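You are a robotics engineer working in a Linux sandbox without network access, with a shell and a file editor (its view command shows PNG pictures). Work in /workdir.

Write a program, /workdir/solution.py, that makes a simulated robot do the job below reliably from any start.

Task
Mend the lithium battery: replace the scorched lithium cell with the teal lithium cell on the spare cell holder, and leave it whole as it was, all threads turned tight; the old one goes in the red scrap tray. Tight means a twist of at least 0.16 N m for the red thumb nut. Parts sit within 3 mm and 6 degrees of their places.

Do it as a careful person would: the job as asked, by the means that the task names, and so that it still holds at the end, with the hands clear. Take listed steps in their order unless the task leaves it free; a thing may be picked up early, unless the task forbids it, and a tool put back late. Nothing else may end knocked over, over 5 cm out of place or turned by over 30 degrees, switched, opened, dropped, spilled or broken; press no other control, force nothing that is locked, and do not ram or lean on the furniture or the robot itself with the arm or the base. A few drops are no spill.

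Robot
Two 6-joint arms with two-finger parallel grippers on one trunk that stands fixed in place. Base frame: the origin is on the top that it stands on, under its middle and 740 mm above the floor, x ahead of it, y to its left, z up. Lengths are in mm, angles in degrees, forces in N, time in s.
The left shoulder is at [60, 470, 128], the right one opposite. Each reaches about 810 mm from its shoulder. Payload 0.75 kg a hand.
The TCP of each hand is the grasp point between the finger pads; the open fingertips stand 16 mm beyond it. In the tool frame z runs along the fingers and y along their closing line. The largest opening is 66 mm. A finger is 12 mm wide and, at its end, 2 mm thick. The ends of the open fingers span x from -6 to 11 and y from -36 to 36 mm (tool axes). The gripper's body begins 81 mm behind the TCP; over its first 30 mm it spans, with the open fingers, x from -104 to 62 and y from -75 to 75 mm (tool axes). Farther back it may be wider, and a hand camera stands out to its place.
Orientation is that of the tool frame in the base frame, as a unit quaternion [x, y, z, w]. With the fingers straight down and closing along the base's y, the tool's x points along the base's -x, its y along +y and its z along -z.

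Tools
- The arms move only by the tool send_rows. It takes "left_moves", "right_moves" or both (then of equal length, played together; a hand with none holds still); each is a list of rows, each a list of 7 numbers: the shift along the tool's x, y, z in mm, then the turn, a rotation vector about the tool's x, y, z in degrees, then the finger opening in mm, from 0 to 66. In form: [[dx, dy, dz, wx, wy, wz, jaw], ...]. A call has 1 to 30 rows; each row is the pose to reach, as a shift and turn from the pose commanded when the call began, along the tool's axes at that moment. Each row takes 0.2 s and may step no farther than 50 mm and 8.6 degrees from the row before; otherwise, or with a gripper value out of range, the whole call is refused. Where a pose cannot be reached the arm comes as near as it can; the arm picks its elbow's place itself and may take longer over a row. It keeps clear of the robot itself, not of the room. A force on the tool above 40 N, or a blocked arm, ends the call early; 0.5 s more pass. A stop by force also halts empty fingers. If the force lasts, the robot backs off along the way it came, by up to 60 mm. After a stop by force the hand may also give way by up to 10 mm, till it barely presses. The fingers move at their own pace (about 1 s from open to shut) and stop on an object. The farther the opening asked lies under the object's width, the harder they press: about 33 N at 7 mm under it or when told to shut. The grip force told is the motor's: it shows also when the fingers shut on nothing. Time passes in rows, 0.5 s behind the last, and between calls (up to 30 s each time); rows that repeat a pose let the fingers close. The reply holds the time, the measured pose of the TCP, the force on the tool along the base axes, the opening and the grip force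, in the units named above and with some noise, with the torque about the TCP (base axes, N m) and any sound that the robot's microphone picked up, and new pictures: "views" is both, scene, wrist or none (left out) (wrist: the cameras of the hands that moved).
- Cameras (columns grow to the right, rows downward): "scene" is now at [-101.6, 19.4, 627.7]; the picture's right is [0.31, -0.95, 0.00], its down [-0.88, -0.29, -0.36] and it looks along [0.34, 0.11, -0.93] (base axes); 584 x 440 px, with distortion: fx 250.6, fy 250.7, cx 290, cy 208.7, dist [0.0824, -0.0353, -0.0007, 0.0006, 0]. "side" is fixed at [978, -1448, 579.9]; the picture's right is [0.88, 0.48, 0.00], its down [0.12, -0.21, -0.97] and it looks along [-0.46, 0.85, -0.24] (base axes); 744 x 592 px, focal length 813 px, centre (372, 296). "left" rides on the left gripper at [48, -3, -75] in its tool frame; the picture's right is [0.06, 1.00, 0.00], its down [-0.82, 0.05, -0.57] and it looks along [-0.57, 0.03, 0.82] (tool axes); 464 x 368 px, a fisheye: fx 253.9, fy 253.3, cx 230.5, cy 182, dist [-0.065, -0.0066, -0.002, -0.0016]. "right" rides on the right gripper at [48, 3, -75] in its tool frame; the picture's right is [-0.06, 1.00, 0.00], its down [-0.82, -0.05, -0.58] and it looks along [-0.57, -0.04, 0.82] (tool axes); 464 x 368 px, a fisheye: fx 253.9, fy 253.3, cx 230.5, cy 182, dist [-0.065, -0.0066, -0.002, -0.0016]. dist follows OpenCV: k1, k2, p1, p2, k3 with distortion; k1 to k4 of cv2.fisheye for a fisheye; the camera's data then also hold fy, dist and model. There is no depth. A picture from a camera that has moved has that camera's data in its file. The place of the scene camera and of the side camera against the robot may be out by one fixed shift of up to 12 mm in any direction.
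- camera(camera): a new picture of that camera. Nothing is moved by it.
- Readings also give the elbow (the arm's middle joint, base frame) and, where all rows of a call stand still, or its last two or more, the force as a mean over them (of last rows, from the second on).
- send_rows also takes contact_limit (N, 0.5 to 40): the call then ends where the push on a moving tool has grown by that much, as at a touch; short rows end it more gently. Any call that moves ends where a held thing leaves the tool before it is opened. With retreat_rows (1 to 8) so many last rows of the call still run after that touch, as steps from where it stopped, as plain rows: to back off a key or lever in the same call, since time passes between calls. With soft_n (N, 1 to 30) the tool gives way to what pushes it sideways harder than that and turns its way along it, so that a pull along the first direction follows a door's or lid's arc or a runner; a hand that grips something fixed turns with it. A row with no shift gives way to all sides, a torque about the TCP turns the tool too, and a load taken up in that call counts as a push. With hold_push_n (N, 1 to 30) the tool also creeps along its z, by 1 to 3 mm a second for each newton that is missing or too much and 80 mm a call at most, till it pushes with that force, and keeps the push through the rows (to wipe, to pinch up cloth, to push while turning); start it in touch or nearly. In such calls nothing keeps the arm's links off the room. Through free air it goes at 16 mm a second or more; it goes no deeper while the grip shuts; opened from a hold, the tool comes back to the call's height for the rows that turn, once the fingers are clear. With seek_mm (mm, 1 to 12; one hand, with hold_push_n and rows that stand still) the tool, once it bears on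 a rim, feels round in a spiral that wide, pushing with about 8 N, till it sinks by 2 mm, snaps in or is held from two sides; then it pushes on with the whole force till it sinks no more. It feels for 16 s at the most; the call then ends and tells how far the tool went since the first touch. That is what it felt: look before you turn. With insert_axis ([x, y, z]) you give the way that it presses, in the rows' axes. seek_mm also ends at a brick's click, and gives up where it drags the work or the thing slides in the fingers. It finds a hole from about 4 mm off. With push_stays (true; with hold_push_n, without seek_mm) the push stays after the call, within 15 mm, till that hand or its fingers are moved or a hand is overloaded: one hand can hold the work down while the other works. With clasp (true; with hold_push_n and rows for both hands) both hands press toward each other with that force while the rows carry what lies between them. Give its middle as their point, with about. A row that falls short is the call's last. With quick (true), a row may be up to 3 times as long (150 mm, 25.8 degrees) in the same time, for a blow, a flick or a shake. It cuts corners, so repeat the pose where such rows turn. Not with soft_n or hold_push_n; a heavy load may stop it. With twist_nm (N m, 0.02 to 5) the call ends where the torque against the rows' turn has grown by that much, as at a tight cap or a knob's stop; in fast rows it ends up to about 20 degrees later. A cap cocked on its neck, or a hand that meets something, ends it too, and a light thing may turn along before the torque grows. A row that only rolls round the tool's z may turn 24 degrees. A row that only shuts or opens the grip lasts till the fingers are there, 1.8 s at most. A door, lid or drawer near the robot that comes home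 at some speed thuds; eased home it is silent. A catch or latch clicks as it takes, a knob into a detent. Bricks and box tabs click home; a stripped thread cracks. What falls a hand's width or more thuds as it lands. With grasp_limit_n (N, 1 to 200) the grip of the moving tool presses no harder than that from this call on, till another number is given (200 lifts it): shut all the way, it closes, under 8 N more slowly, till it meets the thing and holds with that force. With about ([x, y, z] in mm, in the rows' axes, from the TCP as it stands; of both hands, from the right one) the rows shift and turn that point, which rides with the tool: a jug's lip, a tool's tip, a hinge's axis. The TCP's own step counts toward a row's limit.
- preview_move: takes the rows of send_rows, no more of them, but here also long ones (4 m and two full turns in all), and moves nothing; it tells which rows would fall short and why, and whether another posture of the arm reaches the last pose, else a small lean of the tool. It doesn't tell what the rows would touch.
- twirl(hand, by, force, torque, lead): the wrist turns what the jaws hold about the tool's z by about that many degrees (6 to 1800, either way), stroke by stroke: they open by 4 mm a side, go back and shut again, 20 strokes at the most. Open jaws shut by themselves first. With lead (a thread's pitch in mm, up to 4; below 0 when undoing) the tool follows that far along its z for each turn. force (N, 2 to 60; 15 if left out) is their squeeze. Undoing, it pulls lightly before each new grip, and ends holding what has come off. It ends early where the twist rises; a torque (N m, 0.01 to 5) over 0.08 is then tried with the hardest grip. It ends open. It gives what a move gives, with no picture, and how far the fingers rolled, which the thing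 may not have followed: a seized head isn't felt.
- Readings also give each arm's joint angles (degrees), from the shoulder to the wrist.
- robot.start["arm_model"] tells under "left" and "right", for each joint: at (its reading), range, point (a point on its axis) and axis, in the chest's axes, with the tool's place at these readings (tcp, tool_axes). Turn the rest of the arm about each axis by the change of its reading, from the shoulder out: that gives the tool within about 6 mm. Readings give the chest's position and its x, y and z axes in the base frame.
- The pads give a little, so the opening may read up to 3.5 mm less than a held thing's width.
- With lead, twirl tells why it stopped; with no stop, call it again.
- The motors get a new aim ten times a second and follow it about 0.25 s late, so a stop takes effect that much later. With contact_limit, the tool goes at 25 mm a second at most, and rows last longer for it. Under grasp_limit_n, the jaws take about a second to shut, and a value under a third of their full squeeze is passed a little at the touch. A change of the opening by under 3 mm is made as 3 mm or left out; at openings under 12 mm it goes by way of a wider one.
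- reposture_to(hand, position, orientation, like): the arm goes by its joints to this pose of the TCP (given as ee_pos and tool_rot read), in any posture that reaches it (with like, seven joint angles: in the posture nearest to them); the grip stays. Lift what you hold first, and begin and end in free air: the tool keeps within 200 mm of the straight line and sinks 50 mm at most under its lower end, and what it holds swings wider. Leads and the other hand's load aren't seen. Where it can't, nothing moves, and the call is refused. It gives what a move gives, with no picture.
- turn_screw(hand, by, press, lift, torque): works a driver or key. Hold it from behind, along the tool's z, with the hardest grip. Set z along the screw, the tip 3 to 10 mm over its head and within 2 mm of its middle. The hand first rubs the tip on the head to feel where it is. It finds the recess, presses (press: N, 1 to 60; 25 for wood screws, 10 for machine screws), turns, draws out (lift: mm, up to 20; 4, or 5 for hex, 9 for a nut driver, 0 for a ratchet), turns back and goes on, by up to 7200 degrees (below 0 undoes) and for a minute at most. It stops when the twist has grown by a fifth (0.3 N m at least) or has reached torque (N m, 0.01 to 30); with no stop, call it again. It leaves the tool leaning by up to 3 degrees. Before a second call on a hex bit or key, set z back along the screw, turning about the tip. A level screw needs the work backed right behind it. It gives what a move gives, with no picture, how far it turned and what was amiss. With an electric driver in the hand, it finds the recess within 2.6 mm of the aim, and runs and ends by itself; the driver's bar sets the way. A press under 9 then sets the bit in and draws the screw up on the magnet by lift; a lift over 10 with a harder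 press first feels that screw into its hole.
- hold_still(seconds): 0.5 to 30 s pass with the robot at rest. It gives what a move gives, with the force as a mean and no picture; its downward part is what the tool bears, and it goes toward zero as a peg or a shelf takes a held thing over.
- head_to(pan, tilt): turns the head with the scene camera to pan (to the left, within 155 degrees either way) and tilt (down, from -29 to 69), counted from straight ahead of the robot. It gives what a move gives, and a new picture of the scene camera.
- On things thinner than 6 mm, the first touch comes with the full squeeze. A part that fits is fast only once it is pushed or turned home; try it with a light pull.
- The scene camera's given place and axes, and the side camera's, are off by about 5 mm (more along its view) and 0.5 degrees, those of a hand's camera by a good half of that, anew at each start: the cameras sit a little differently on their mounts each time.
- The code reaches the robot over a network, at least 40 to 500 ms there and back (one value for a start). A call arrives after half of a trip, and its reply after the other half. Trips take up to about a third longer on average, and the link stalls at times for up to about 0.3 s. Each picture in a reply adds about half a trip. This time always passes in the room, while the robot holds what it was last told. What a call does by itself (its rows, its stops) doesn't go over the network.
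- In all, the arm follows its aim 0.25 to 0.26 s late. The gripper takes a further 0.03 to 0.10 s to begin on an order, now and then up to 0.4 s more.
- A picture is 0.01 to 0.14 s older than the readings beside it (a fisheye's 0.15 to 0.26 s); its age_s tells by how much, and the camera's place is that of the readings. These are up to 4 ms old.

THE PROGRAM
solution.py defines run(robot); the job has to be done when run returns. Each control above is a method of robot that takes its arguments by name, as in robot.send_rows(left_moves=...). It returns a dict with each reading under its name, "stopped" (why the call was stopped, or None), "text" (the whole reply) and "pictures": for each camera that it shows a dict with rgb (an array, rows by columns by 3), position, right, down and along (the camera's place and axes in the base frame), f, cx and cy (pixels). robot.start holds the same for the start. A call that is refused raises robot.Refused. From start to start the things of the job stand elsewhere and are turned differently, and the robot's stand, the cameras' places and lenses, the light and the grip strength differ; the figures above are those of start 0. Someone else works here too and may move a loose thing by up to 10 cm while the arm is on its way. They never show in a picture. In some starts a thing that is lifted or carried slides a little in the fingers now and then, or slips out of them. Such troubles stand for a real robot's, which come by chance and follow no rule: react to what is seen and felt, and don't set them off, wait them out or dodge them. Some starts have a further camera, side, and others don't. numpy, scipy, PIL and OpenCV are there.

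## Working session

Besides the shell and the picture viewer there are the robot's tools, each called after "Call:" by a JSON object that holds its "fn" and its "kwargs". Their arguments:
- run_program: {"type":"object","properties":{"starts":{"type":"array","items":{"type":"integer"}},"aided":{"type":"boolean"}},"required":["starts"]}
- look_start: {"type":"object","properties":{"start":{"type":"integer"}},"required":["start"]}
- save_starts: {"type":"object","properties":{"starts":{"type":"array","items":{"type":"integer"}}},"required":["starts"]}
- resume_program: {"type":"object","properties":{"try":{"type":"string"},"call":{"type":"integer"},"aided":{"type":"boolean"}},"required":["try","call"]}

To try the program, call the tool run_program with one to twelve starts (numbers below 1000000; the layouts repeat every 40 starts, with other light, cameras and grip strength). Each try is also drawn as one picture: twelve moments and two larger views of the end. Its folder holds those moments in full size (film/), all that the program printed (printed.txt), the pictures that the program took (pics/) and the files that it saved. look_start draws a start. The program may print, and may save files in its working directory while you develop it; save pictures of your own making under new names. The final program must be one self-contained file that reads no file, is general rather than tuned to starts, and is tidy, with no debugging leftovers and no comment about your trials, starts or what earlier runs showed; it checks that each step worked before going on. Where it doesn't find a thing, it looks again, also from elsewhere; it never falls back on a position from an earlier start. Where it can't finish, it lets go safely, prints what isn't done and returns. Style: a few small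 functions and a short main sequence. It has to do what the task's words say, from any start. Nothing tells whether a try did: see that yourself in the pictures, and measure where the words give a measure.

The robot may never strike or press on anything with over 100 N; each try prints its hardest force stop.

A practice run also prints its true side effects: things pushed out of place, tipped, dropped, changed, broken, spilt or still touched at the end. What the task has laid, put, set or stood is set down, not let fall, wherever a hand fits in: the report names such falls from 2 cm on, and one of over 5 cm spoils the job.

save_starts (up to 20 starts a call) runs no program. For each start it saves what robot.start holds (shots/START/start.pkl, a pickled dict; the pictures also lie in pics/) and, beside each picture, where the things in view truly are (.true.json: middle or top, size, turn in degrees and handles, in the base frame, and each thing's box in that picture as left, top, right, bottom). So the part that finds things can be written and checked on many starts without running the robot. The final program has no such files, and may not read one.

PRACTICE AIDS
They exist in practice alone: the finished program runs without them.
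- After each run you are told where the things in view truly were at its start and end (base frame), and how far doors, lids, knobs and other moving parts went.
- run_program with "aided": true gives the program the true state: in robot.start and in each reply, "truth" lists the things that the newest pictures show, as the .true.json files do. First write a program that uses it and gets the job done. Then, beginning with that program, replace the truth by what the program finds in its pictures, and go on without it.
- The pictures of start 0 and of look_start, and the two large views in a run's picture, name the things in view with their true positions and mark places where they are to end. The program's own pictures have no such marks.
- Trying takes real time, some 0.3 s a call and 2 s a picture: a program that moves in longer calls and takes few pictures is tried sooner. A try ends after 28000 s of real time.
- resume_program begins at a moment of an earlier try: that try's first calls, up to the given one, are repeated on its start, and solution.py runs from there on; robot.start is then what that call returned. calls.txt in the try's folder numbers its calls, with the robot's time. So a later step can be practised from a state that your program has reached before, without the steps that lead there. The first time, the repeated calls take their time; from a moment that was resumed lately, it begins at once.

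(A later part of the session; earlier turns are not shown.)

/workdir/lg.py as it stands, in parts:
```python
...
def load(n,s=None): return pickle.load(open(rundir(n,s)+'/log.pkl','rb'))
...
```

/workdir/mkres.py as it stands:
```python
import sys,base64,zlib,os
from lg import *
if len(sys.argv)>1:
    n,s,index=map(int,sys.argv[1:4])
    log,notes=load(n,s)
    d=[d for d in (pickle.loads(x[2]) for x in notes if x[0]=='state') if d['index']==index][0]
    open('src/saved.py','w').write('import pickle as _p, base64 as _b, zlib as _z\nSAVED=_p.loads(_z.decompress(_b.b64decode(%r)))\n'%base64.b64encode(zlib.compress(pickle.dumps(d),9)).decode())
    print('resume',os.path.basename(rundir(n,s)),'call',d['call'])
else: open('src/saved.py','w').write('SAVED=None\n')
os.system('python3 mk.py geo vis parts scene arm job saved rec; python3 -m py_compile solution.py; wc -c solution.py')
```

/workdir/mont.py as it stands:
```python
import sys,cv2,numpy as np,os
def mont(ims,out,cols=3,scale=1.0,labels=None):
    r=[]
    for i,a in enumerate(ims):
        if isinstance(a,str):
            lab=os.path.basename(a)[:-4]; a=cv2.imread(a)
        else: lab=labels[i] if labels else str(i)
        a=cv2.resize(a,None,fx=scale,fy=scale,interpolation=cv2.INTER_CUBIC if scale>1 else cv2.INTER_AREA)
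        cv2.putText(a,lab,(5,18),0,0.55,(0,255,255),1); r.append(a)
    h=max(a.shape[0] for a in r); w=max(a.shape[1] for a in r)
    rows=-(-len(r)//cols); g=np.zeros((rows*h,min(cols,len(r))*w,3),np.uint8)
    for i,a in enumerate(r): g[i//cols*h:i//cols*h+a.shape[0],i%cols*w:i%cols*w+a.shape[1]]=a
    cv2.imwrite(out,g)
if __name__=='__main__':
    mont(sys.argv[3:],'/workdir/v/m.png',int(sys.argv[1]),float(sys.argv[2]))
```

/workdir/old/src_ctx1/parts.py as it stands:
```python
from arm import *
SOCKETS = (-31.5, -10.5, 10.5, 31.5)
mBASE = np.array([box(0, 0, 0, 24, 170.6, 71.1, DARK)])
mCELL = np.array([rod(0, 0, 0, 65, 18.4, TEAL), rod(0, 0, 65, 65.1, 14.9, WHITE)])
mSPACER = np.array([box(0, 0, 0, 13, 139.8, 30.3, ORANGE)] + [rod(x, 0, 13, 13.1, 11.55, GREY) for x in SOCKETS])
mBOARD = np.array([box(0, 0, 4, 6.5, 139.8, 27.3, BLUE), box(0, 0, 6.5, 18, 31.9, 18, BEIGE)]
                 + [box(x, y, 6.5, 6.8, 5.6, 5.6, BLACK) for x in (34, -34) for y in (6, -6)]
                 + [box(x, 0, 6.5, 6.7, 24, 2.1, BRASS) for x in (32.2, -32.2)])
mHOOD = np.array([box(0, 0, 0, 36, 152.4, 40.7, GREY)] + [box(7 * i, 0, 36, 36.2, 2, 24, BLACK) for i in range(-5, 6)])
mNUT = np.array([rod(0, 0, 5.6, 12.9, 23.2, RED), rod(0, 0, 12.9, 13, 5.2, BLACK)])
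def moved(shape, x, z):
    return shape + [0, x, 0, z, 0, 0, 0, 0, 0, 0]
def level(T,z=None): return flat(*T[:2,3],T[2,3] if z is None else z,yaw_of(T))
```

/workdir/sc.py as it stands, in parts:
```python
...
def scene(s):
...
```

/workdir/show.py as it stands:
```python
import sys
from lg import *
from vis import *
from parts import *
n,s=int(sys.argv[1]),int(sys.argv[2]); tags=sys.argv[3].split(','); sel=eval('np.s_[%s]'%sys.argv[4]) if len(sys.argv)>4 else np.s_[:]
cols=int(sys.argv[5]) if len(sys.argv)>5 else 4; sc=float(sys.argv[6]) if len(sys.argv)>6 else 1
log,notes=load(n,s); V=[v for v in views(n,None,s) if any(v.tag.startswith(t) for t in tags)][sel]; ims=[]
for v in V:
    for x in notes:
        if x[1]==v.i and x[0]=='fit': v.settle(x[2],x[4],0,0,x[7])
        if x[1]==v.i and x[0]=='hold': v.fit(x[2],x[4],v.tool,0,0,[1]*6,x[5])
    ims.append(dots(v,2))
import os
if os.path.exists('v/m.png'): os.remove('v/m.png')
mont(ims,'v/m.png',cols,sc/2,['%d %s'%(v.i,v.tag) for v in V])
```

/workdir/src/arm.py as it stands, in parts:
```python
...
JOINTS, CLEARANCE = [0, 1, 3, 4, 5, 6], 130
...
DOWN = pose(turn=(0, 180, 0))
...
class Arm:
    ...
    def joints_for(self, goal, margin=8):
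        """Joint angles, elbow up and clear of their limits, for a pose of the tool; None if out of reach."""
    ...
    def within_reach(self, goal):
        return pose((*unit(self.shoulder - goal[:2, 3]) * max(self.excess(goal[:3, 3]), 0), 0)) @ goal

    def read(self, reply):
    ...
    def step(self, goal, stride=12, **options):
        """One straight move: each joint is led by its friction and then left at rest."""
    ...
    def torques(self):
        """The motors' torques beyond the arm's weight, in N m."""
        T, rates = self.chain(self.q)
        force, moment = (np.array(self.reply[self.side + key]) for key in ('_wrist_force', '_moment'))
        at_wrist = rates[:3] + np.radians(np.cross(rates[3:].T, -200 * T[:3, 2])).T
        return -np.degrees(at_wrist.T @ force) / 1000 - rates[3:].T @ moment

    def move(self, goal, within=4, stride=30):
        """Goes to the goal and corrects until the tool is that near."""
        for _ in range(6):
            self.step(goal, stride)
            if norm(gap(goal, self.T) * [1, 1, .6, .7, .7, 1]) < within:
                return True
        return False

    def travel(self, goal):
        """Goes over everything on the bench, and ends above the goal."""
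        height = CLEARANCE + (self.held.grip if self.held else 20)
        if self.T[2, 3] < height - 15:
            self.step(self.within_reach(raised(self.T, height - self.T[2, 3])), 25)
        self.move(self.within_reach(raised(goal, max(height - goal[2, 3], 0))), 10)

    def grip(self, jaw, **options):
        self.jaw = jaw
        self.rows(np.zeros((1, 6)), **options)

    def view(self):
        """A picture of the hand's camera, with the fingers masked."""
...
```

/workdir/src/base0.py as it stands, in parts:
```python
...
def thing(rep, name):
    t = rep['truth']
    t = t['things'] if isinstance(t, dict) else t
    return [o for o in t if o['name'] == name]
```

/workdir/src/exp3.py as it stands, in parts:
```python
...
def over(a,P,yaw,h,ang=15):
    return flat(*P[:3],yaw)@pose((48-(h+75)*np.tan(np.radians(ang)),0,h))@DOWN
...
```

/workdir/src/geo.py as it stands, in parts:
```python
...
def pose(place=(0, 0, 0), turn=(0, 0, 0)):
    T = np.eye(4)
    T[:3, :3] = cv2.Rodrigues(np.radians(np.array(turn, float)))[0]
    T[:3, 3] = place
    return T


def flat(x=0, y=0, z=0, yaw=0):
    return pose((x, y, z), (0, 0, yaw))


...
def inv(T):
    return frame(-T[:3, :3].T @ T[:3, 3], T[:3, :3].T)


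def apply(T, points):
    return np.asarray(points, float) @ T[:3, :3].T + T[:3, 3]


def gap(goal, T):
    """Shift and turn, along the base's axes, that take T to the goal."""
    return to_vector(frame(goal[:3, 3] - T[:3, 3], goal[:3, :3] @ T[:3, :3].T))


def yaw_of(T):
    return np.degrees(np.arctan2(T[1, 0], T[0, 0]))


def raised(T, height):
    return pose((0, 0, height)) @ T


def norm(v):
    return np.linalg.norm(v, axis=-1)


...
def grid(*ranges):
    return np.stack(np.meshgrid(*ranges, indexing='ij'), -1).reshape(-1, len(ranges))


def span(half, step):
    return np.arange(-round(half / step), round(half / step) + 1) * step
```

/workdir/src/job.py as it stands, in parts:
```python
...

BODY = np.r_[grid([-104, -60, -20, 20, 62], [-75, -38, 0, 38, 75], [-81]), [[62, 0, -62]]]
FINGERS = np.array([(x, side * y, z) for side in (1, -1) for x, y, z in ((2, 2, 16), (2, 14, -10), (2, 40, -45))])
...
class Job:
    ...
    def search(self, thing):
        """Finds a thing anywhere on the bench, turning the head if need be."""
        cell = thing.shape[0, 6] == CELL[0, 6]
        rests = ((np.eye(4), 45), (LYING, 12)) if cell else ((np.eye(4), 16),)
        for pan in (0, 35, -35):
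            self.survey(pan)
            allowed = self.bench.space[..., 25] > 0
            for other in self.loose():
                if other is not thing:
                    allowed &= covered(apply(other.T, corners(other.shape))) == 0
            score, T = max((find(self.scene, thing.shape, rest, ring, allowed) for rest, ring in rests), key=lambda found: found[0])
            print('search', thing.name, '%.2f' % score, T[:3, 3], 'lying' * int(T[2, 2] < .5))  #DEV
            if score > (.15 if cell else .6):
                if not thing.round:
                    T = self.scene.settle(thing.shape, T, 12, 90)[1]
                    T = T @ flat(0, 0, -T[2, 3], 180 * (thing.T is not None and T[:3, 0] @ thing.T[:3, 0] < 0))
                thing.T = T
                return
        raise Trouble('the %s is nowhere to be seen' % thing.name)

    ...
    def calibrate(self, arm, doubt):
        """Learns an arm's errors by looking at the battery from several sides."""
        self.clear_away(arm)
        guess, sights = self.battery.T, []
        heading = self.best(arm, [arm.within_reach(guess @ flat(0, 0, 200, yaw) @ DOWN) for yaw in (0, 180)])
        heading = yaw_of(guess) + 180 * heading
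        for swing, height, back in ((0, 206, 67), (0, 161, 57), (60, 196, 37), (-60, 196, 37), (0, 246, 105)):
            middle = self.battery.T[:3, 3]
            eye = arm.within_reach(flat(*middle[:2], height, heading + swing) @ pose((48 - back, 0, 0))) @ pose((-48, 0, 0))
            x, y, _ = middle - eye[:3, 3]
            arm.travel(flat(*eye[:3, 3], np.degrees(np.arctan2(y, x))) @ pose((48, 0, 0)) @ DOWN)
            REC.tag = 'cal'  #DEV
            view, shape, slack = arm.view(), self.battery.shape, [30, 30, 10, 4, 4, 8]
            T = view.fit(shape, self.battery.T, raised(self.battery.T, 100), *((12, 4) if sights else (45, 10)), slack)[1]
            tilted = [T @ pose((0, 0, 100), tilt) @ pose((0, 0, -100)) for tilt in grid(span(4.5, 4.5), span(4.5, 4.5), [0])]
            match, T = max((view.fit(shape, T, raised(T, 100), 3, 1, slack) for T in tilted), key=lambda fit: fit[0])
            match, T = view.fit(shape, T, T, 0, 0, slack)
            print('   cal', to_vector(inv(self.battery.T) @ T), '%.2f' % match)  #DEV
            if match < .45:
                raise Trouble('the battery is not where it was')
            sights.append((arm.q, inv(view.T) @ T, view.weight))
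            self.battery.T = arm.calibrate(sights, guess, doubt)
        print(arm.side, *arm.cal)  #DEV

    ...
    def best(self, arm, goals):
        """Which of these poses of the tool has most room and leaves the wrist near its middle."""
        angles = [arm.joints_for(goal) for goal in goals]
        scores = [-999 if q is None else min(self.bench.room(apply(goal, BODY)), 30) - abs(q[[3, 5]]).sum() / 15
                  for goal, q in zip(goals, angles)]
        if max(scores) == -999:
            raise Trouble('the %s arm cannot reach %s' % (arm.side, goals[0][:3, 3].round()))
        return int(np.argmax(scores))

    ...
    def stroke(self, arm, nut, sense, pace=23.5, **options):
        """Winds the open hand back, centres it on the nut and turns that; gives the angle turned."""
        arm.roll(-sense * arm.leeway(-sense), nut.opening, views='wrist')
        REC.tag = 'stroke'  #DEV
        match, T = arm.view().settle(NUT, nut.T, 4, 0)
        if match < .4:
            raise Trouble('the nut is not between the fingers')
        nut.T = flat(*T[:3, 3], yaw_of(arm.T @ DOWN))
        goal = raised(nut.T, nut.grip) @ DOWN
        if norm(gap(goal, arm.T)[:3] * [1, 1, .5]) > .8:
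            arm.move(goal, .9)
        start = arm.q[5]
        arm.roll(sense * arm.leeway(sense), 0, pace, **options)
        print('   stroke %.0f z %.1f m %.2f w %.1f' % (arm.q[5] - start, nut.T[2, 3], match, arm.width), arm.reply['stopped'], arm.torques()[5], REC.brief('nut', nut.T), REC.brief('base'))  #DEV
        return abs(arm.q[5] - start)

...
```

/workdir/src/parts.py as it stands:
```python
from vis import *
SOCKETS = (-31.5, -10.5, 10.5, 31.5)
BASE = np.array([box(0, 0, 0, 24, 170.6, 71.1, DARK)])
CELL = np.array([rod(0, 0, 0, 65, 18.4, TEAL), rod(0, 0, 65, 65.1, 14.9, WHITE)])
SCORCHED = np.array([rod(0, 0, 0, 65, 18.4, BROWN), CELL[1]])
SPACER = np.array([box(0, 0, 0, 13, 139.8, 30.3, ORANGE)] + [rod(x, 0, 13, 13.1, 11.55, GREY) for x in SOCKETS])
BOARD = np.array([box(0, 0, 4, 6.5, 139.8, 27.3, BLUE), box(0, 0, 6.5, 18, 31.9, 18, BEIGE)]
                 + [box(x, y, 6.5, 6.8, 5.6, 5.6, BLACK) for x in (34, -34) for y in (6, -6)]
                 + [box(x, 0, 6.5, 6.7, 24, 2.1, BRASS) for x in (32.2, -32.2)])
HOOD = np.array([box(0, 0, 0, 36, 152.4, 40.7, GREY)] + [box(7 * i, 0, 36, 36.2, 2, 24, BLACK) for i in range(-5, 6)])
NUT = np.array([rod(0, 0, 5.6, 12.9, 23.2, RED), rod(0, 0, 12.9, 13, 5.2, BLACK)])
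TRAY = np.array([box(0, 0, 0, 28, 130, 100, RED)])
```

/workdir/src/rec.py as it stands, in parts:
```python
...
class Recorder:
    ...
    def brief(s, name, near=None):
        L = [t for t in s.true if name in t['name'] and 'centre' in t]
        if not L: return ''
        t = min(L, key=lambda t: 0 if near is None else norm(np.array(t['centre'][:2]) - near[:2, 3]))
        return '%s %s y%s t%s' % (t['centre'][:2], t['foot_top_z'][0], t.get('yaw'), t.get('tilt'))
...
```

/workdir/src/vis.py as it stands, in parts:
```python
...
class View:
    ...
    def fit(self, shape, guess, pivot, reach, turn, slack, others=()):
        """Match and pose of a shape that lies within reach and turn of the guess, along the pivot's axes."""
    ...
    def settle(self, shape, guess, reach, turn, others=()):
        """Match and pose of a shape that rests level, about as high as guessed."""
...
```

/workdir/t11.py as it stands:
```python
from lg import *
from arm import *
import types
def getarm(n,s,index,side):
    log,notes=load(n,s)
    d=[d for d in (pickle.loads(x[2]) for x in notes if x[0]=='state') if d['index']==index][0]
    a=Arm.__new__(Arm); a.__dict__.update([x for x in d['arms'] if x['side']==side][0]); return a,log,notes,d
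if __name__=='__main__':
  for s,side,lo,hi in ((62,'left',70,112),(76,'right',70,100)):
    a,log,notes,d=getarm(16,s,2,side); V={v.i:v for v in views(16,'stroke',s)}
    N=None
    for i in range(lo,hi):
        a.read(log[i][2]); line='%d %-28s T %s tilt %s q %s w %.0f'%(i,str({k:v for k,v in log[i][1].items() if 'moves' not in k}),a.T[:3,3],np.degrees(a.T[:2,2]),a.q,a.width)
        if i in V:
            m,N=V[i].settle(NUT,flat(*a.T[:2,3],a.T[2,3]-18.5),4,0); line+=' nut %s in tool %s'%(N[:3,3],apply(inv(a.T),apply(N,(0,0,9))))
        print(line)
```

```bash
cd /workdir && python3 - <<'EOF'
from lg import *
log,notes=load(16,76)
t=0; out=[]
for i,(name,k,r) in enumerate(log[:60]):
    rows=len(k.get('left_moves',k.get('right_moves',[])))
    out.append('%d:%d%s %.1f'%(i,rows,'v' if r['pictures'] else '',r['time']-t-.2*rows)); t=r['time']
print(' | '.join(out))
tot=sum(len(k.get('left_moves',k.get('right_moves',[]))) for _,k,r in log)*.2; print(tot,len(log),log[-1][2]['time'])
EOF
head -8 runs/016_start76/calls.txt | cut -c1-200; ls runs/016_start76
```

```text
0:0v 0.0 | 1:12 0.8 | 2:12 0.7 | 3:0v 1.2 | 4:1v 2.1 | 5:15 0.9 | 6:1v 0.7 | 7:5 5.0 | 8:1v 0.7 | 9:11 5.0 | 10:1v 0.6 | 11:19 5.1 | 12:1v 0.7 | 13:12 5.2 | 14:1v 0.7 | 15:1v 5.8 | 16:14 0.9 | 17:17 0.7 | 18:1v 0.7 | 19:5 5.2 | 20:1v 0.7 | 21:11 4.9 | 22:1v 0.6 | 23:19 4.8 | 24:1v 0.7 | 25:12 4.9 | 26:1v 0.7 | 27:16 5.9 | 28:0v 1.1 | 29:0v 1.9 | 30:0v 1.7 | 31:16 0.9 | 32:1v 0.7 | 33:4 2.0 | 34:1v 0.6 | 35:5 1.7 | 36:5 0.9 | 37:4 0.7 | 38:4 0.6 | 39:9v 0.7 | 40:4 0.8 | 41:4 0.7 | 42:16 1.2 | 43:16v 1.3 | 44:4 0.8 | 45:16 1.2 | 46:16v 1.7 | 47:4 0.8 | 48:16 1.3 | 49:16v 0.8 | 50:4 0.8 | 51:16 1.4 | 52:16v 1.3 | 53:16 1.6 | 54:16v 1.9 | 55:4 0.7 | 56:16 1.5 | 57:16v 0.9 | 58:16 1.5 | 59:1 0.7
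284.40000000000003 211 518.2
1 3.2 s send_rows
2 6.3 s send_rows
3 7.5 s head_to
4 9.8 s send_rows
5 13.7 s send_rows
6 14.6 s send_rows
7 20.6 s send_rows
8 21.5 s send_rows
calls.txt
film
film.png
log.pkl
pics
printed.txt
solution.py
```

```bash
cd /workdir && python3 - <<'EOF'
s=open('src/job.py').read()
s=s.replace("""[-81]), [[62, 0, -62]]]""","""[-81]), [[62, 0, -62], [62, 0, -140], [62, 0, -200]]]""")
s=s.replace("T = self.scene.settle(thing.shape, T, 12, 90)[1]","T = self.scene.settle(thing.shape, T, 24, 90)[1]")
s=s.replace("""            tilted = [T @ pose((0, 0, 100), tilt) @ pose((0, 0, -100)) for tilt in grid(span(4.5, 4.5), span(4.5, 4.5), [0])]
            match, T = max((view.fit(shape, T, raised(T, 100), 3, 1, slack) for T in tilted), key=lambda fit: fit[0])
""","""            if not sights:
                tilted = [T @ pose((0, 0, 100), tilt) @ pose((0, 0, -100)) for tilt in grid(span(4.5, 4.5), span(4.5, 4.5), [0])]
                match, T = max((view.fit(shape, T, raised(T, 100), 3, 1, slack) for T in tilted), key=lambda fit: fit[0])
""")
s=s.replace("""        angles = [arm.joints_for(goal) for goal in goals]
""","""        angles = [None if arm.joints_for(arm.within_reach(raised(goal, 35))) is None else arm.joints_for(goal) for goal in goals]
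""")
s=s.replace("""        nut.T = flat(*T[:3, 3], yaw_of(arm.T @ DOWN))
        goal = raised(nut.T, nut.grip) @ DOWN
        if norm(gap(goal, arm.T)[:3] * [1, 1, .5]) > .8:
            arm.move(goal, .9)
""","""        print('   off', gap(T, nut.T)[:3], apply(inv(arm.T), T[:3, 3]), end='')  #DEV
        nut.T = flat(*(T if norm(gap(T, nut.T)[:2]) > 2.5 else nut.T)[:2, 3], T[2, 3], yaw_of(arm.T @ DOWN))
        goal = raised(nut.T, nut.grip) @ DOWN
        if norm(gap(goal, arm.T)[:3]) > 2:
            arm.move(goal, 1.3)
""")
s=s.replace("arm.torques()[5], REC.brief('nut'","'%.2f' % arm.torques()[5], REC.brief('nut'")
open('src/job.py','w').write(s)
s=open('src/arm.py').read()
old=s[s.index("        height = CLEARANCE +"):s.index("    def grip(self")]
new='''        def over(T):
            height = max(T[2, 3], CLEARANCE + (self.held.grip if self.held else 20))
            return self.within_reach(flat(*T[:2, 3], height, np.degrees(np.arctan2(-T[0, 1], T[1, 1]))) @ DOWN)

        if over(self.T)[2, 3] > self.T[2, 3] + 15:
            self.step(over(self.T), 30)
        self.move(over(goal), 12, 40)

'''
s=s.replace(old,new)
s=s.replace('"""Goes over everything on the bench, and ends above the goal."""','"""Goes over everything on the bench, and ends upright above the goal."""')
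open('src/arm.py','w').write(s)
EOF
python3 mkres.py 16 76 7
```

```text
576154 solution.py
resume 016_start76 call 188
```

Call:
{"fn": "resume_program", "kwargs": {"try": "016_start76", "call": 188, "aided": true}}

```text
start 76: the program ran to its end; ended at 927 s after 253 calls; force stops 0; side effects: bp nut0 is still touched; picture: runs/017_start76/film.png
truly, at the start (base frame, mm): battery base middle [200.0, -38.0, 52.0], turned -69.0 degrees; teal lithium cell middle [189.0, -8.0, 41.0], turned -69.0 degrees; teal lithium cell middle [197.0, -28.0, 41.0], turned -69.0 degrees; teal lithium cell middle [212.0, -288.0, 33.0], turned 92.0 degrees; teal lithium cell middle [212.0, -67.0, 41.0], turned -69.0 degrees; grey battery hood middle [200.0, -38.0, 78.0], turned -69.0 degrees; red thumb nut middle [179.0, 18.0, 102.0], turned -69.0 degrees; red thumb nut middle [222.0, -94.0, 102.0], turned -69.0 degrees; scorched lithium cell middle [204.0, -48.0, 41.0], turned -69.0 degrees; red scrap tray top [251.0, 167.0, 4.0], turned -86.0 degrees; battery leaflet middle [460.0, -123.0, 133.0], turned -84.0 degrees; red scrap tray middle [251.0, 167.0, 14.0], turned -86.0 degrees; spare cell holder middle [261.0, -262.0, 11.0], turned -92.0 degrees; yellow polishing cloth middle [423.0, 310.0, 18.0], its own corners [[497.0, 290.0, 1.0], [512.0, 374.0, 7.0], [339.0, 287.0, 1.0], [414.0, 184.0, 1.0]], 29% lying open
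truly, at the end (base frame, mm): battery base middle [199.0, -34.0, 52.0], turned -69.0 degrees; teal lithium cell middle [187.0, -5.0, 41.0], turned -69.0 degrees; teal lithium cell middle [195.0, -24.0, 41.0], turned -69.0 degrees; teal lithium cell middle [210.0, -64.0, 41.0], turned -69.0 degrees; grey battery hood middle [199.0, -34.0, 78.0], turned -69.0 degrees; red thumb nut middle [178.0, 21.0, 114.0], turned -145.0 degrees; red thumb nut middle [94.0, -238.0, 7.0], turned -154.0 degrees; scorched lithium cell middle [241.0, 160.0, 13.0], turned -155.0 degrees; red scrap tray top [251.0, 167.0, 4.0], turned -86.0 degrees; red scrap tray middle [251.0, 167.0, 14.0], turned -86.0 degrees; battery leaflet middle [460.0, -123.0, 133.0], turned -84.0 degrees; spare cell holder middle [261.0, -262.0, 11.0], turned -92.0 degrees; yellow polishing cloth middle [423.0, 310.0, 18.0], its own corners [[497.0, 290.0, 1.0], [512.0, 374.0, 7.0], [339.0, 287.0, 1.0], [414.0, 184.0, 1.0]], 29% lying open
.4 -0.3  4.   0.   0.  -0. ] short 1.0 [-0.5  0.3]
   gate 60.0 [ 0.4 -0.3  3.9  0.   0.  -0. ] [ 0.5 -0.3  0.9 -0.1 -0.2 -0. ] short 1.9 [0.  1.6]
   sight hood 5 battery [0.5 0.5 0.7 0.1] 0.91
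== 12 refit ['nut'] call 370 t=807
   sight nut 25 nut [-1.4  0.4 -0.3 -0. ] 1.00
   sight nut 5 nut [ 1.5 -0.2 -0.3  0. ] 0.96
   hold nut [ -0.4   0.2 -17.9  -0.    1.3  -0. ] 0.97 22.7
   sight battery 25 battery [-0.4 -1.5 -0.7  1.6] 0.74
   sight battery 6 battery [ 0.5 -0.3  0.4  0.1] 0.66
   hold nut [ -0.4   0.2 -17.8   0.2   0.9  -0. ] 0.76 22.7
   gate 104 [ 0.2  0.4 11.8  0.1  0.3 -0.1] [ 4.   0.9  6.6 -0.1 -0.9  0.1] short 6.6 [2.7 4.1]
   hold nut [  0.4   0.3 -19.4   0.2   2.9  -0. ] 0.44 22.6
   sight battery 6 battery [-0.2  0.1 -0.2  0. ] 0.65
   hold nut [  0.4   0.3 -19.8  -0.    5.1  -0. ] 0.51 22.6
   gate 104 [ 0.7 -0.2 11.8 -0.1 -0.3 -0. ] [ 1.5 -0.1  6.4  0.1 -0.7  0.1] short 6.3 [1.1 3.2]
   hold nut [ -0.2   0.3 -19.4  -0.1   7.6   0. ] 0.56 22.4
   sight battery 6 battery [ 0.  -0.2 -0.3 -0. ] 0.67
   hold nut [ -1.    0.2 -18.4  -0.3  10.2   0. ] 0.65 22.4
   gate 104 [-0.1 -0.3 12.3  0.  -0.2 -0.3] [ 0.7 -0.7  3.9 -0.2 -0.5 -0. ] short 3.9 [-0.3 -1.7]
   hold nut [ -2.1   0.1 -16.6  -0.1  10.1   0. ] 0.88 22.4
   sight battery 6 battery [-0.2  0.  -0.6 -0.3] 0.74
   hold nut [ -2.4   0.1 -16.2  -0.2  10.1   0. ] 0.80 22.4
   gate 104 [-0.5 -0.1 11.7 -0.  -0.2  0. ] [ 2.5 -0.1  8.8 -0.1 -1.2  0.1] short 8.8 [2.1 3.3]
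   hold nut [ -2.2   0.2 -16.8  -0.2  14.5   0. ] 0.61 22.2
   sight battery 6 battery [ 0.2 -0.3  0.2  0.1] 0.71
   hold nut [ -2.9   0.1 -15.8  -0.2  16.5   0. ] 0.69 22.2
   gate 104 [-0.2 -0.2 11.8 -0.2 -0.4  0. ] [-0.7  0.6  5.5 -0.1 -0.4  0.3] short 5.4 [2.6 1.3]
   hold nut [ -4.1   0.2 -14.2  -0.1  17.1   0. ] 0.82 22.2
   sight battery 6 battery [-0.3  0.9  0.2  0.1] 0.71
   hold nut [ -4.7   0.2 -13.4  -0.1  18.7   0. ] 0.86 22.2
   gate 104 [ 0.1  0.5 11.9 -0.1 -0.5  0.1] [-0.5  0.6  6.6 -0.1 -0.4 -0.4] short 6.6 [2.3 0.8]
   hold nut [ -5.5   0.1 -12.2  -0.1  20.4   0. ] 0.86 22.2
Traceback (most recent call last):
  File "solution.py", line 1059, in run
    _run(REC)
    ~~~~^^^^^
  File "solution.py", line 999, in run
    step(*arguments)
    ~~~~^^^^^^^^^^^^
  File "solution.py", line 933, in refit
    self.insert(arm, ())
    ~~~~~~~~~~~^^^^^^^^^
  File "solution.py", line 897, in insert
    raise Trouble('the %s does not go into its place' % part.name)
<run_path>.Trouble: the nut does not go into its place
```

```bash
cd /workdir; head -60 runs/017_start76/printed.txt | cut -c1-170; python3 show.py 17 76 "scrapped,hold sp,sight battery 6,sight sp,sight hood 5,hold nut" :28 5 .8
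```

```text
== 7 scrap [] call 188 t=476
search tray 0.89 [264. 176.   0.] 
   sight scorched cell 25 battery [-0.8 -1.1  0.4  1.6] 0.83
   sight scorched cell 5 battery [ 0.5 -0.2 -0.4 -0. ] 0.80
   hold scorched cell [  0.2  -0.1 -56.5  -0.5   0.6  -0. ] 0.69 16.6
   sight tray 30 tray [-4.5 -2.4  0.3  1.1] 0.86
   hold scorched cell [  0.   -0.6 -57.2  -0.9   1.1  -0. ] 0.61 16.6
   STOP None ['left hand out of reach, approached as far as the arm can: row 5 (row 5: joint 4 at its end (1 is at the shoulder); short by 2.0 mm and 7.0 degrees)']
   STOP None ['left hand out of reach, approached as far as the arm can: row 4 (row 4: joint 4 at its end (1 is at the shoulder); short by 1.0 mm and 3.0 degrees)']
   STOP None ['left hand out of reach, approached as far as the arm can: row 6 (row 6: joint 6 at its end (1 is at the shoulder); short by 2.0 mm and 4.0 degrees)']
== 8 refit ['spare cell'] call 228 t=564
   sight spare cell 25 spare cell [ 8.  -0.8 -0.2 -0. ] 0.50
   sight spare cell 5 spare cell [ 0.8 -0.6 -1.   0. ] 0.53
   hold spare cell [  1.1   0.2 -54.6   0.7   0.6   0.1] 0.67 16.8
   sight battery 25 battery [-0.4  1.2  0.6 -1.6] 0.81
   sight battery 6 battery [ 0.1  0.1 -0.3  0. ] 0.88
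   hold spare cell [  0.9  -0.4 -54.2   0.3   0.6   0.1] 0.82 16.8
   gate 73 [ 0.3 -0.6 69.2 -0.3 -0.3  0.1] [-0.6  0.1 58.4 -0.1 -0.1 -0. ] short 1.4 [-0.  -1.2]
   gate 24 [ 0.2 -0.4 20.6 -0.   0.  -0.2] [ 0.5 -0.8  9.4 -0.3 -0.3 -0.2] short 1.3 [-0.8 -0.3]
   gate 8.0 [ 0.6 -0.8  3.9 -0.2 -0.2  0. ] [ 0.7 -0.9  0.7 -0.2 -0.2 -0.1] short 1.7 [ 0.9 -1.2]
   sight spare cell 5 battery [ 0.7  0.1 -0.6 -0. ] 0.87
== 9 refit ['spacer'] call 265 t=628
   sight spacer 25 spacer [-0.6  0.1  1.3  0. ] 0.98
   sight spacer 5 spacer [ 0.9  0.1 -1.2 -0. ] 0.97
   hold spacer [ -0.7  -0.2 -19.    0.2  -0.8  -0.2] 0.94 29.1
   sight battery 25 battery [-0.6 -0.4  0.2  0.1] 0.82
   sight battery 6 battery [-0.1 -0.   0.1 -0.1] 0.82
   hold spacer [ -0.8  -0.2 -19.    0.4  -0.7  -0.2] 0.89 29.1
   gate 104 [-0.   0.6 43.9 -0.1 -0.1 -0.1] [ 0.7 -0.2 34.9 -0.3 -0.4 -0.1] short 2.9 [-0.2  0.7]
   gate 73 [ 0.1 -0.4 12.7 -0.1 -0.3  0. ] [ 0.  -0.3  2.8 -0.1 -0.1 -0. ] short 1.8 [-0.  1.]
   gate 64.0 [-0.  -0.4  3.7  0.  -0.1  0. ] [ 0.2 -0.3  0.4 -0.2 -0.3  0. ] short 1.4 [ 0.2 -1.3]
   sight spacer 5 battery [ 0.2 -0.  -0.5  0.1] 1.00
== 10 refit ['board'] call 297 t=686
   sight board 25 board [-0.5  0.   0.6  0.2] 0.93
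   sight board 5 board [ 0.6 -0.3 -0.1 -0.3] 0.93
   hold board [ -0.   -0.1 -24.9  -0.3   0.3  -0.1] 0.83 16.8
   sight battery 25 battery [-0.1  0.1  0.1 -0. ] 0.99
   sight battery 6 battery [ 0.3 -0.  -0.1 -0. ] 0.96
   hold board [ -0.2  -0.2 -24.4  -0.4   0.7  -0. ] 0.87 16.8
   gate 104 [ 0.5 -0.2 35.8  0.1 -0.1 -0.2] [-0.5 -0.4 21.8 -0.   0.3  0.2] short -1.2 [-0.8  1.8]
   gate 73.0 [ 0.2 -0.5  3.4 -0.1 -0.   0. ] [ 0.2 -0.6  1.6 -0.4 -0.3  0. ] short 2.6 [0.2 1.1]
   sight board 5 battery [0.1 0.9 0.6 0. ] 0.86
== 11 refit ['hood'] call 325 t=731
   sight hood 25 hood [-0.9 -0.2  0.5 -0.1] 0.73
   sight hood 5 hood [ 1.1  0.1 -0.1  0.1] 0.96
   hold hood [ -0.1  -0.1 -34.    0.1   0.1   0.1] 0.93 41.0
   sight battery 25 battery [-0.2 -0.4  0.   0.3] 0.92
   sight battery 6 battery [ 0.1  0.  -0.4 -0.2] 0.98
   hold hood [ -0.4  -0.  -36.    0.1   0.7   0.1] 0.89 41.0
   gate 104 [ 0.1  0.5 47.8 -0.   0.   0.3] [ 0.8 -0.3 40.4 -0.2 -0.3  0. ] short 4.4 [-0.8 -0.2]
   hold hood [ -0.4  -0.1 -36.    0.1   0.7   0. ] 0.98 41.0
   sight battery 6 battery [-0.1 -0.  -0.4 -0. ] 0.90
   hold hood [ -0.4  -0.  -36.    0.1   0.7   0. ] 0.89 41.0
   gate 104 [-0.3 -0.1 47.3  0.   0.  -0.1] [ 0.8 -0.3 38.3 -0.  -0.2 -0.1] short 2.3 [ 0.  -0.7]
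   gate 71 [-0.2  0.2 15.   0.1  0.1 -0.1] [ 0.4 -0.3  4.   0.   0.  -0. ] short 1.0 [-0.5  0.3]
   gate 60.0 [ 0.4 -0.3  3.9  0.   0.  -0. ] [ 0.5 -0.3  0.9 -0.1 -0.2 -0. ] short 1.9 [0.  1.6]
   sight hood 5 battery [0.5 0.5 0.7 0.1] 0.91
== 12 refit ['nut'] call 370 t=807
   sight nut 25 nut [-1.4  0.4 -0.3 -0. ] 1.00
   sight nut 5 nut [ 1.5 -0.2 -0.3  0. ] 0.96
```

View /workdir/v/m.png

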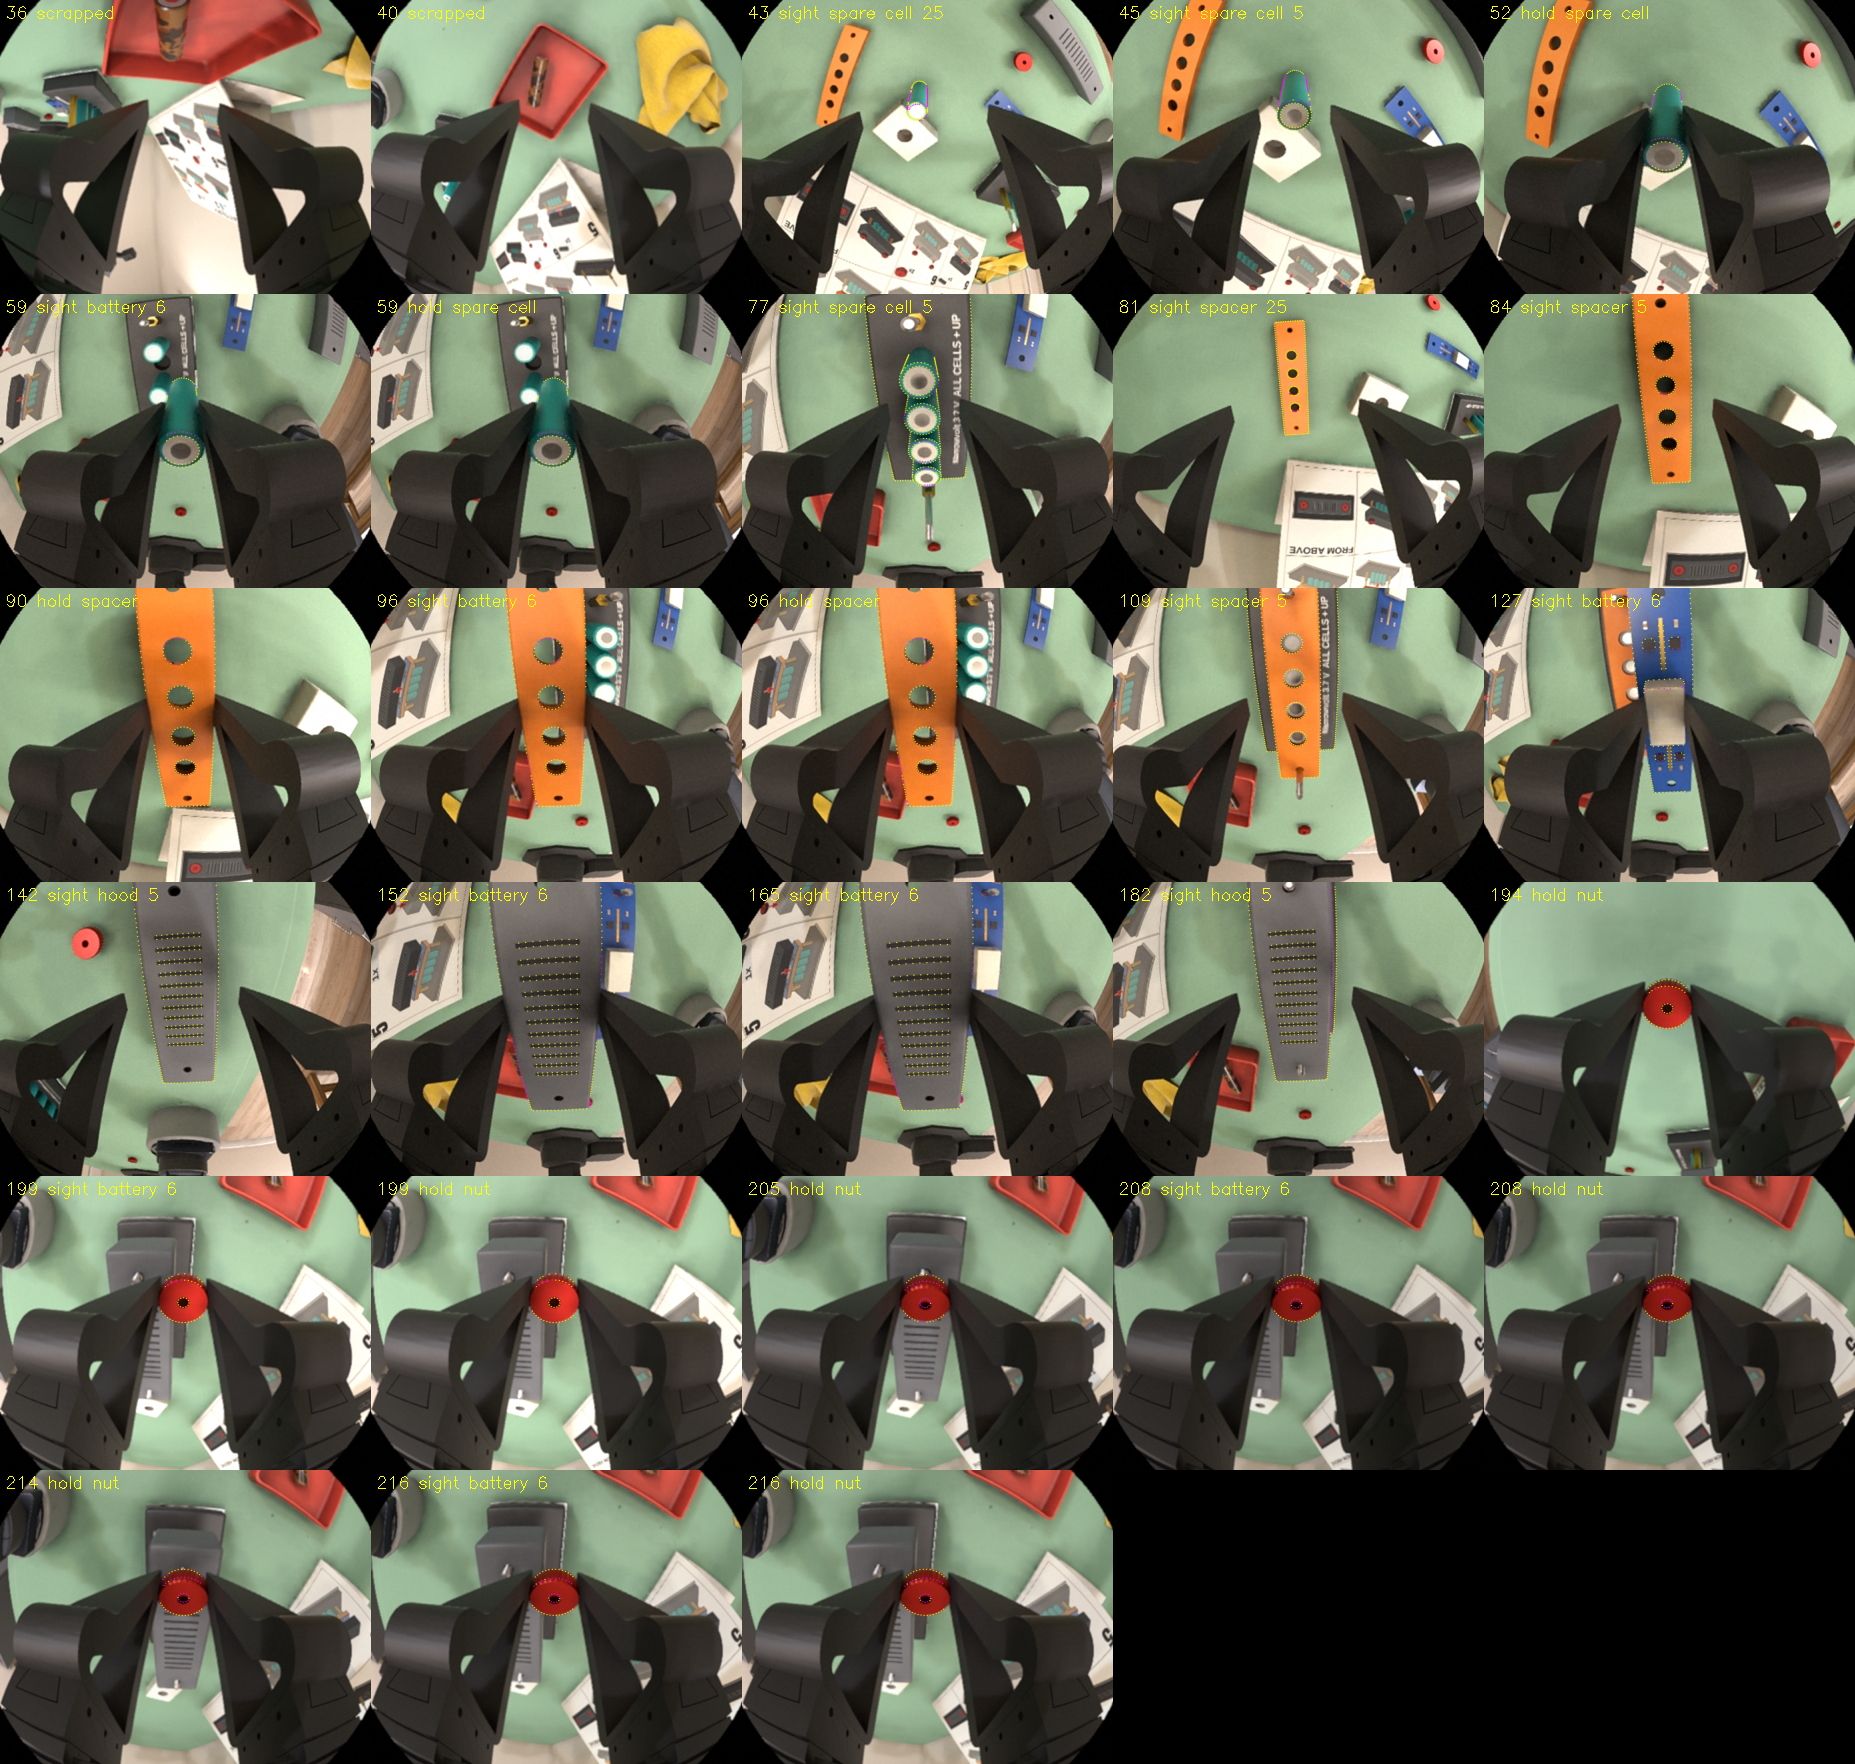

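```bash
cd /workdir && python3 - <<'EOF'
from t11 import *
a,log,notes,d=getarm(17,76,8,'left')
for i in range(20,41):
    a.read(log[i][2]); print(i,len(log[i][1].get('left_moves',[])),a.T[:3,3],a.T[:3,2],a.q,a.width,log[i][2]['left_wrist_force'])
print([x[3:6] for x in notes if x[0]=='step' and 22<x[1]<30])
a,log,notes,d=getarm(17,76,12,'left')
for i in range(198,207):
    a.read(log[i][2]); print(i,len(log[i][1].get('left_moves',[])),a.T[:3,3],a.T[:3,2],a.q,a.width,log[i][2]['left_wrist_force'],a.torques())
EOF
```

```text
20 6 [209.34 -46.61 189.15] [ 0.   -0.01 -1.  ] [-75.51  43.17  31.74  -1.83 104.24  -5.89] 16.6 [-8.2, 28.9, -12.1]
21 13 [237.44 196.62 192.25] [-0.   -0.01 -1.  ] [-58.4   -5.5  103.79  -1.38  81.02  -1.37] 16.6 [-1.6, 0.1, -3.3]
22 1 [237.44 196.63 192.36] [-0.   -0.01 -1.  ] [-58.4   -5.49 103.76  -1.38  81.07  -1.37] 16.6 [-0.7, -0.1, -2.8]
23 5 [241.7  189.42 184.74] [-0. -0. -1.] [-58.57  -3.48 102.99  -1.57  80.21   6.85] 16.6 [-2.2, 4.8, -2.8]
24 20 [245.27 188.08  92.56] [ 0.04 -0.93 -0.37] [-30.07   0.18 151.54 105.09  55.78 138.89] 16.6 [12.0, -3.3, -10.5]
25 7 [245.15 188.03  63.39] [ 0.37 -0.73 -0.57] [-52.28  -7.01 156.27 153.79  24.69 165.2 ] 16.6 [2.9, -1.6, -2.9]
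26 1 [245.25 187.94  63.39] [ 0.37 -0.73 -0.57] [-52.29  -6.99 156.25 153.84  24.68 165.27] 16.6 [4.2, -0.9, -2.1]
27 20 [250.22 190.24  55.25] [ 0.55 -0.48 -0.68] [ -68.12   -6.37  150.54 -113.9    19.02 -113.61] 16.6 [1.0, -1.2, 4.8]
28 7 [243.73 184.57  54.72] [ 0.47 -0.68 -0.57] [ -60.72   -4.51  156.61 -174.8    26.21 -169.59] 16.6 [1.6, -2.5, 9.9]
29 20 [237.05 187.45  46.78] [ 0.18 -0.7  -0.69] [-46.98  -4.84 150.71 105.92  21.58 122.08] 16.6 [-1.2, -2.8, 4.6]
30 5 [241.21 187.51  49.93] [ 0.36 -0.75 -0.55] [-52.33  -2.6  157.78 157.02  31.52 169.28] 16.6 [1.5, 0.3, -3.0]
31 20 [250.59 191.16  46.13] [ 0.54 -0.44 -0.72] [ -68.08   -4.68  149.28 -106.41   18.29 -106.  ] 16.6 [1.4, -14.6, -6.8]
32 7 [241.49 182.5   46.61] [ 0.46 -0.67 -0.58] [ -61.23   -2.6   156.32 -174.91   26.8  -169.7 ] 16.6 [0.7, -2.7, 9.1]
33 1 [240.77 182.95  45.9 ] [ 0.46 -0.67 -0.59] [ -61.24   -2.61  156.4  -175.11   26.67 -169.82] 35.7 [-1.6, 0.7, -2.7]
34 20 [232.42 185.28  66.83] [ 0.23 -0.59 -0.78] [-54.66 -11.09 146.51  51.98  11.13  62.31] 35.7 [6.5, -13.2, -2.4]
35 8 [242.59 180.17  82.78] [ 0.41 -0.7  -0.58] [-57.76 -11.81 153.91 167.99  15.44 176.31] 35.7 [1.5, -1.6, 9.6]
36 1 [242.39 180.46  82.47] [ 0.41 -0.7  -0.58] [-57.76 -11.82 153.96 168.01  15.4  176.18] 35.7 [-0.1, -2.6, 5.8]
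37 20 [245.68 183.91 130.15] [-0.3  -0.32 -0.9 ] [-43.7   -0.08 113.99  26.21  68.79  46.97] 35.7 [-0.2, -0.6, -9.7]
38 8 [245.48 180.98 144.89] [ 0.02  0.01 -1.  ] [-59.57  -0.36 107.19  -2.92  72.59   3.11] 35.7 [4.0, -5.4, 2.2]
39 5 [241.28 196.8  186.01] [ 0.01  0.   -1.  ] [-58.29  -4.7  104.11  -2.17  80.31  -1.72] 35.7 [-1.9, 1.2, -6.5]
40 1 [241.38 196.69 186.22] [ 0.01  0.   -1.  ] [-58.28  -4.72 104.1   -2.15  80.29  -1.71] 35.7 [-1.4, 1.5, -5.5]
[(array([-58.4 ,  -5.49, 103.76,  -1.38,  81.07,  -1.37]), array([-58.65,  -3.06, 102.66,  -1.77,  80.14,   6.9 ]), array([-58.57,  -3.48, 102.99,  -1.57,  80.21,   6.85])), (array([-58.57,  -3.48, 102.99,  -1.57,  80.21,   6.85]), array([-52.24,  -7.23, 156.48, 152.62,  25.  , 164.45]), array([-52.28,  -7.01, 156.27, 153.79,  24.69, 165.2 ]))]
198 4 [208.04  30.28 130.6 ] [ 0.01 -0.02 -1.  ] [-73.05  22.04  79.03  -1.87  77.51  -3.73] 22.7 [-0.3, 1.2, 1.8] [-0.06  0.7   0.08 -0.05 -0.38  0.02]
199 1 [208.05  30.18 130.5 ] [ 0.01 -0.02 -1.  ] [-73.05  22.03  79.05  -1.86  77.44  -3.73] 22.7 [-0.3, 0.9, 0.8] [-0.01  0.2  -0.18 -0.01 -0.36  0.01]
200 4 [182.56  17.92 129.27] [ 0.   -0.01 -1.  ] [-76.43  23.24  77.39  -1.73  78.33  -7.27] 22.7 [-2.6, 8.5, -3.5] [ 0.24  0.1  -1.54  0.14 -0.01  0.01]
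201 4 [184.06  18.13 127.17] [ 0.   -0.01 -1.  ] [-76.25  23.28  77.74  -1.73  77.83  -7.19] 22.7 [-0.6, 2.6, -0.9] [-0.01  0.33 -0.18  0.12  0.24 -0.01]
202 4 [183.45  19.1  125.17] [ 0.   -0.01 -1.  ] [-76.3   23.3   78.1   -1.76  77.68  -7.22] 22.7 [-1.2, 5.6, -1.6] [-0.06  0.61 -0.55  0.12  0.26 -0.  ]
203 9 [185.29  16.2  120.03] [ 0.01 -0.03 -1.  ] [-76.17  23.28  79.14  -1.74  75.39  -7.31] 22.4 [4.2, -13.6, 12.3] [-0.39  2.68  4.13  0.   -0.4  -0.01]
204 5 [184.71  16.94 127.15] [ 0.01 -0.02 -1.  ] [-76.22  23.21  77.85  -1.75  77.3   -7.31] 22.6 [-0.3, 0.6, -1.9] [ 0.05 -0.57 -0.4  -0.1   0.19  0.03]
205 1 [184.71  16.84 127.25] [ 0.01 -0.02 -1.  ] [-76.22  23.21  77.83  -1.75  77.3   -7.31] 22.6 [0.5, 1.9, -2.6] [-0.47 -0.71 -0.69 -0.11  0.17  0.04]
206 4 [208.1   31.13 123.25] [ 0.01 -0.03 -1.  ] [-72.98  21.55  81.24  -1.8   74.87  -4.13] 22.6 [0.1, -3.3, -3.3] [ 0.43 -1.78 -0.41  0.06  0.34 -0.02]
```

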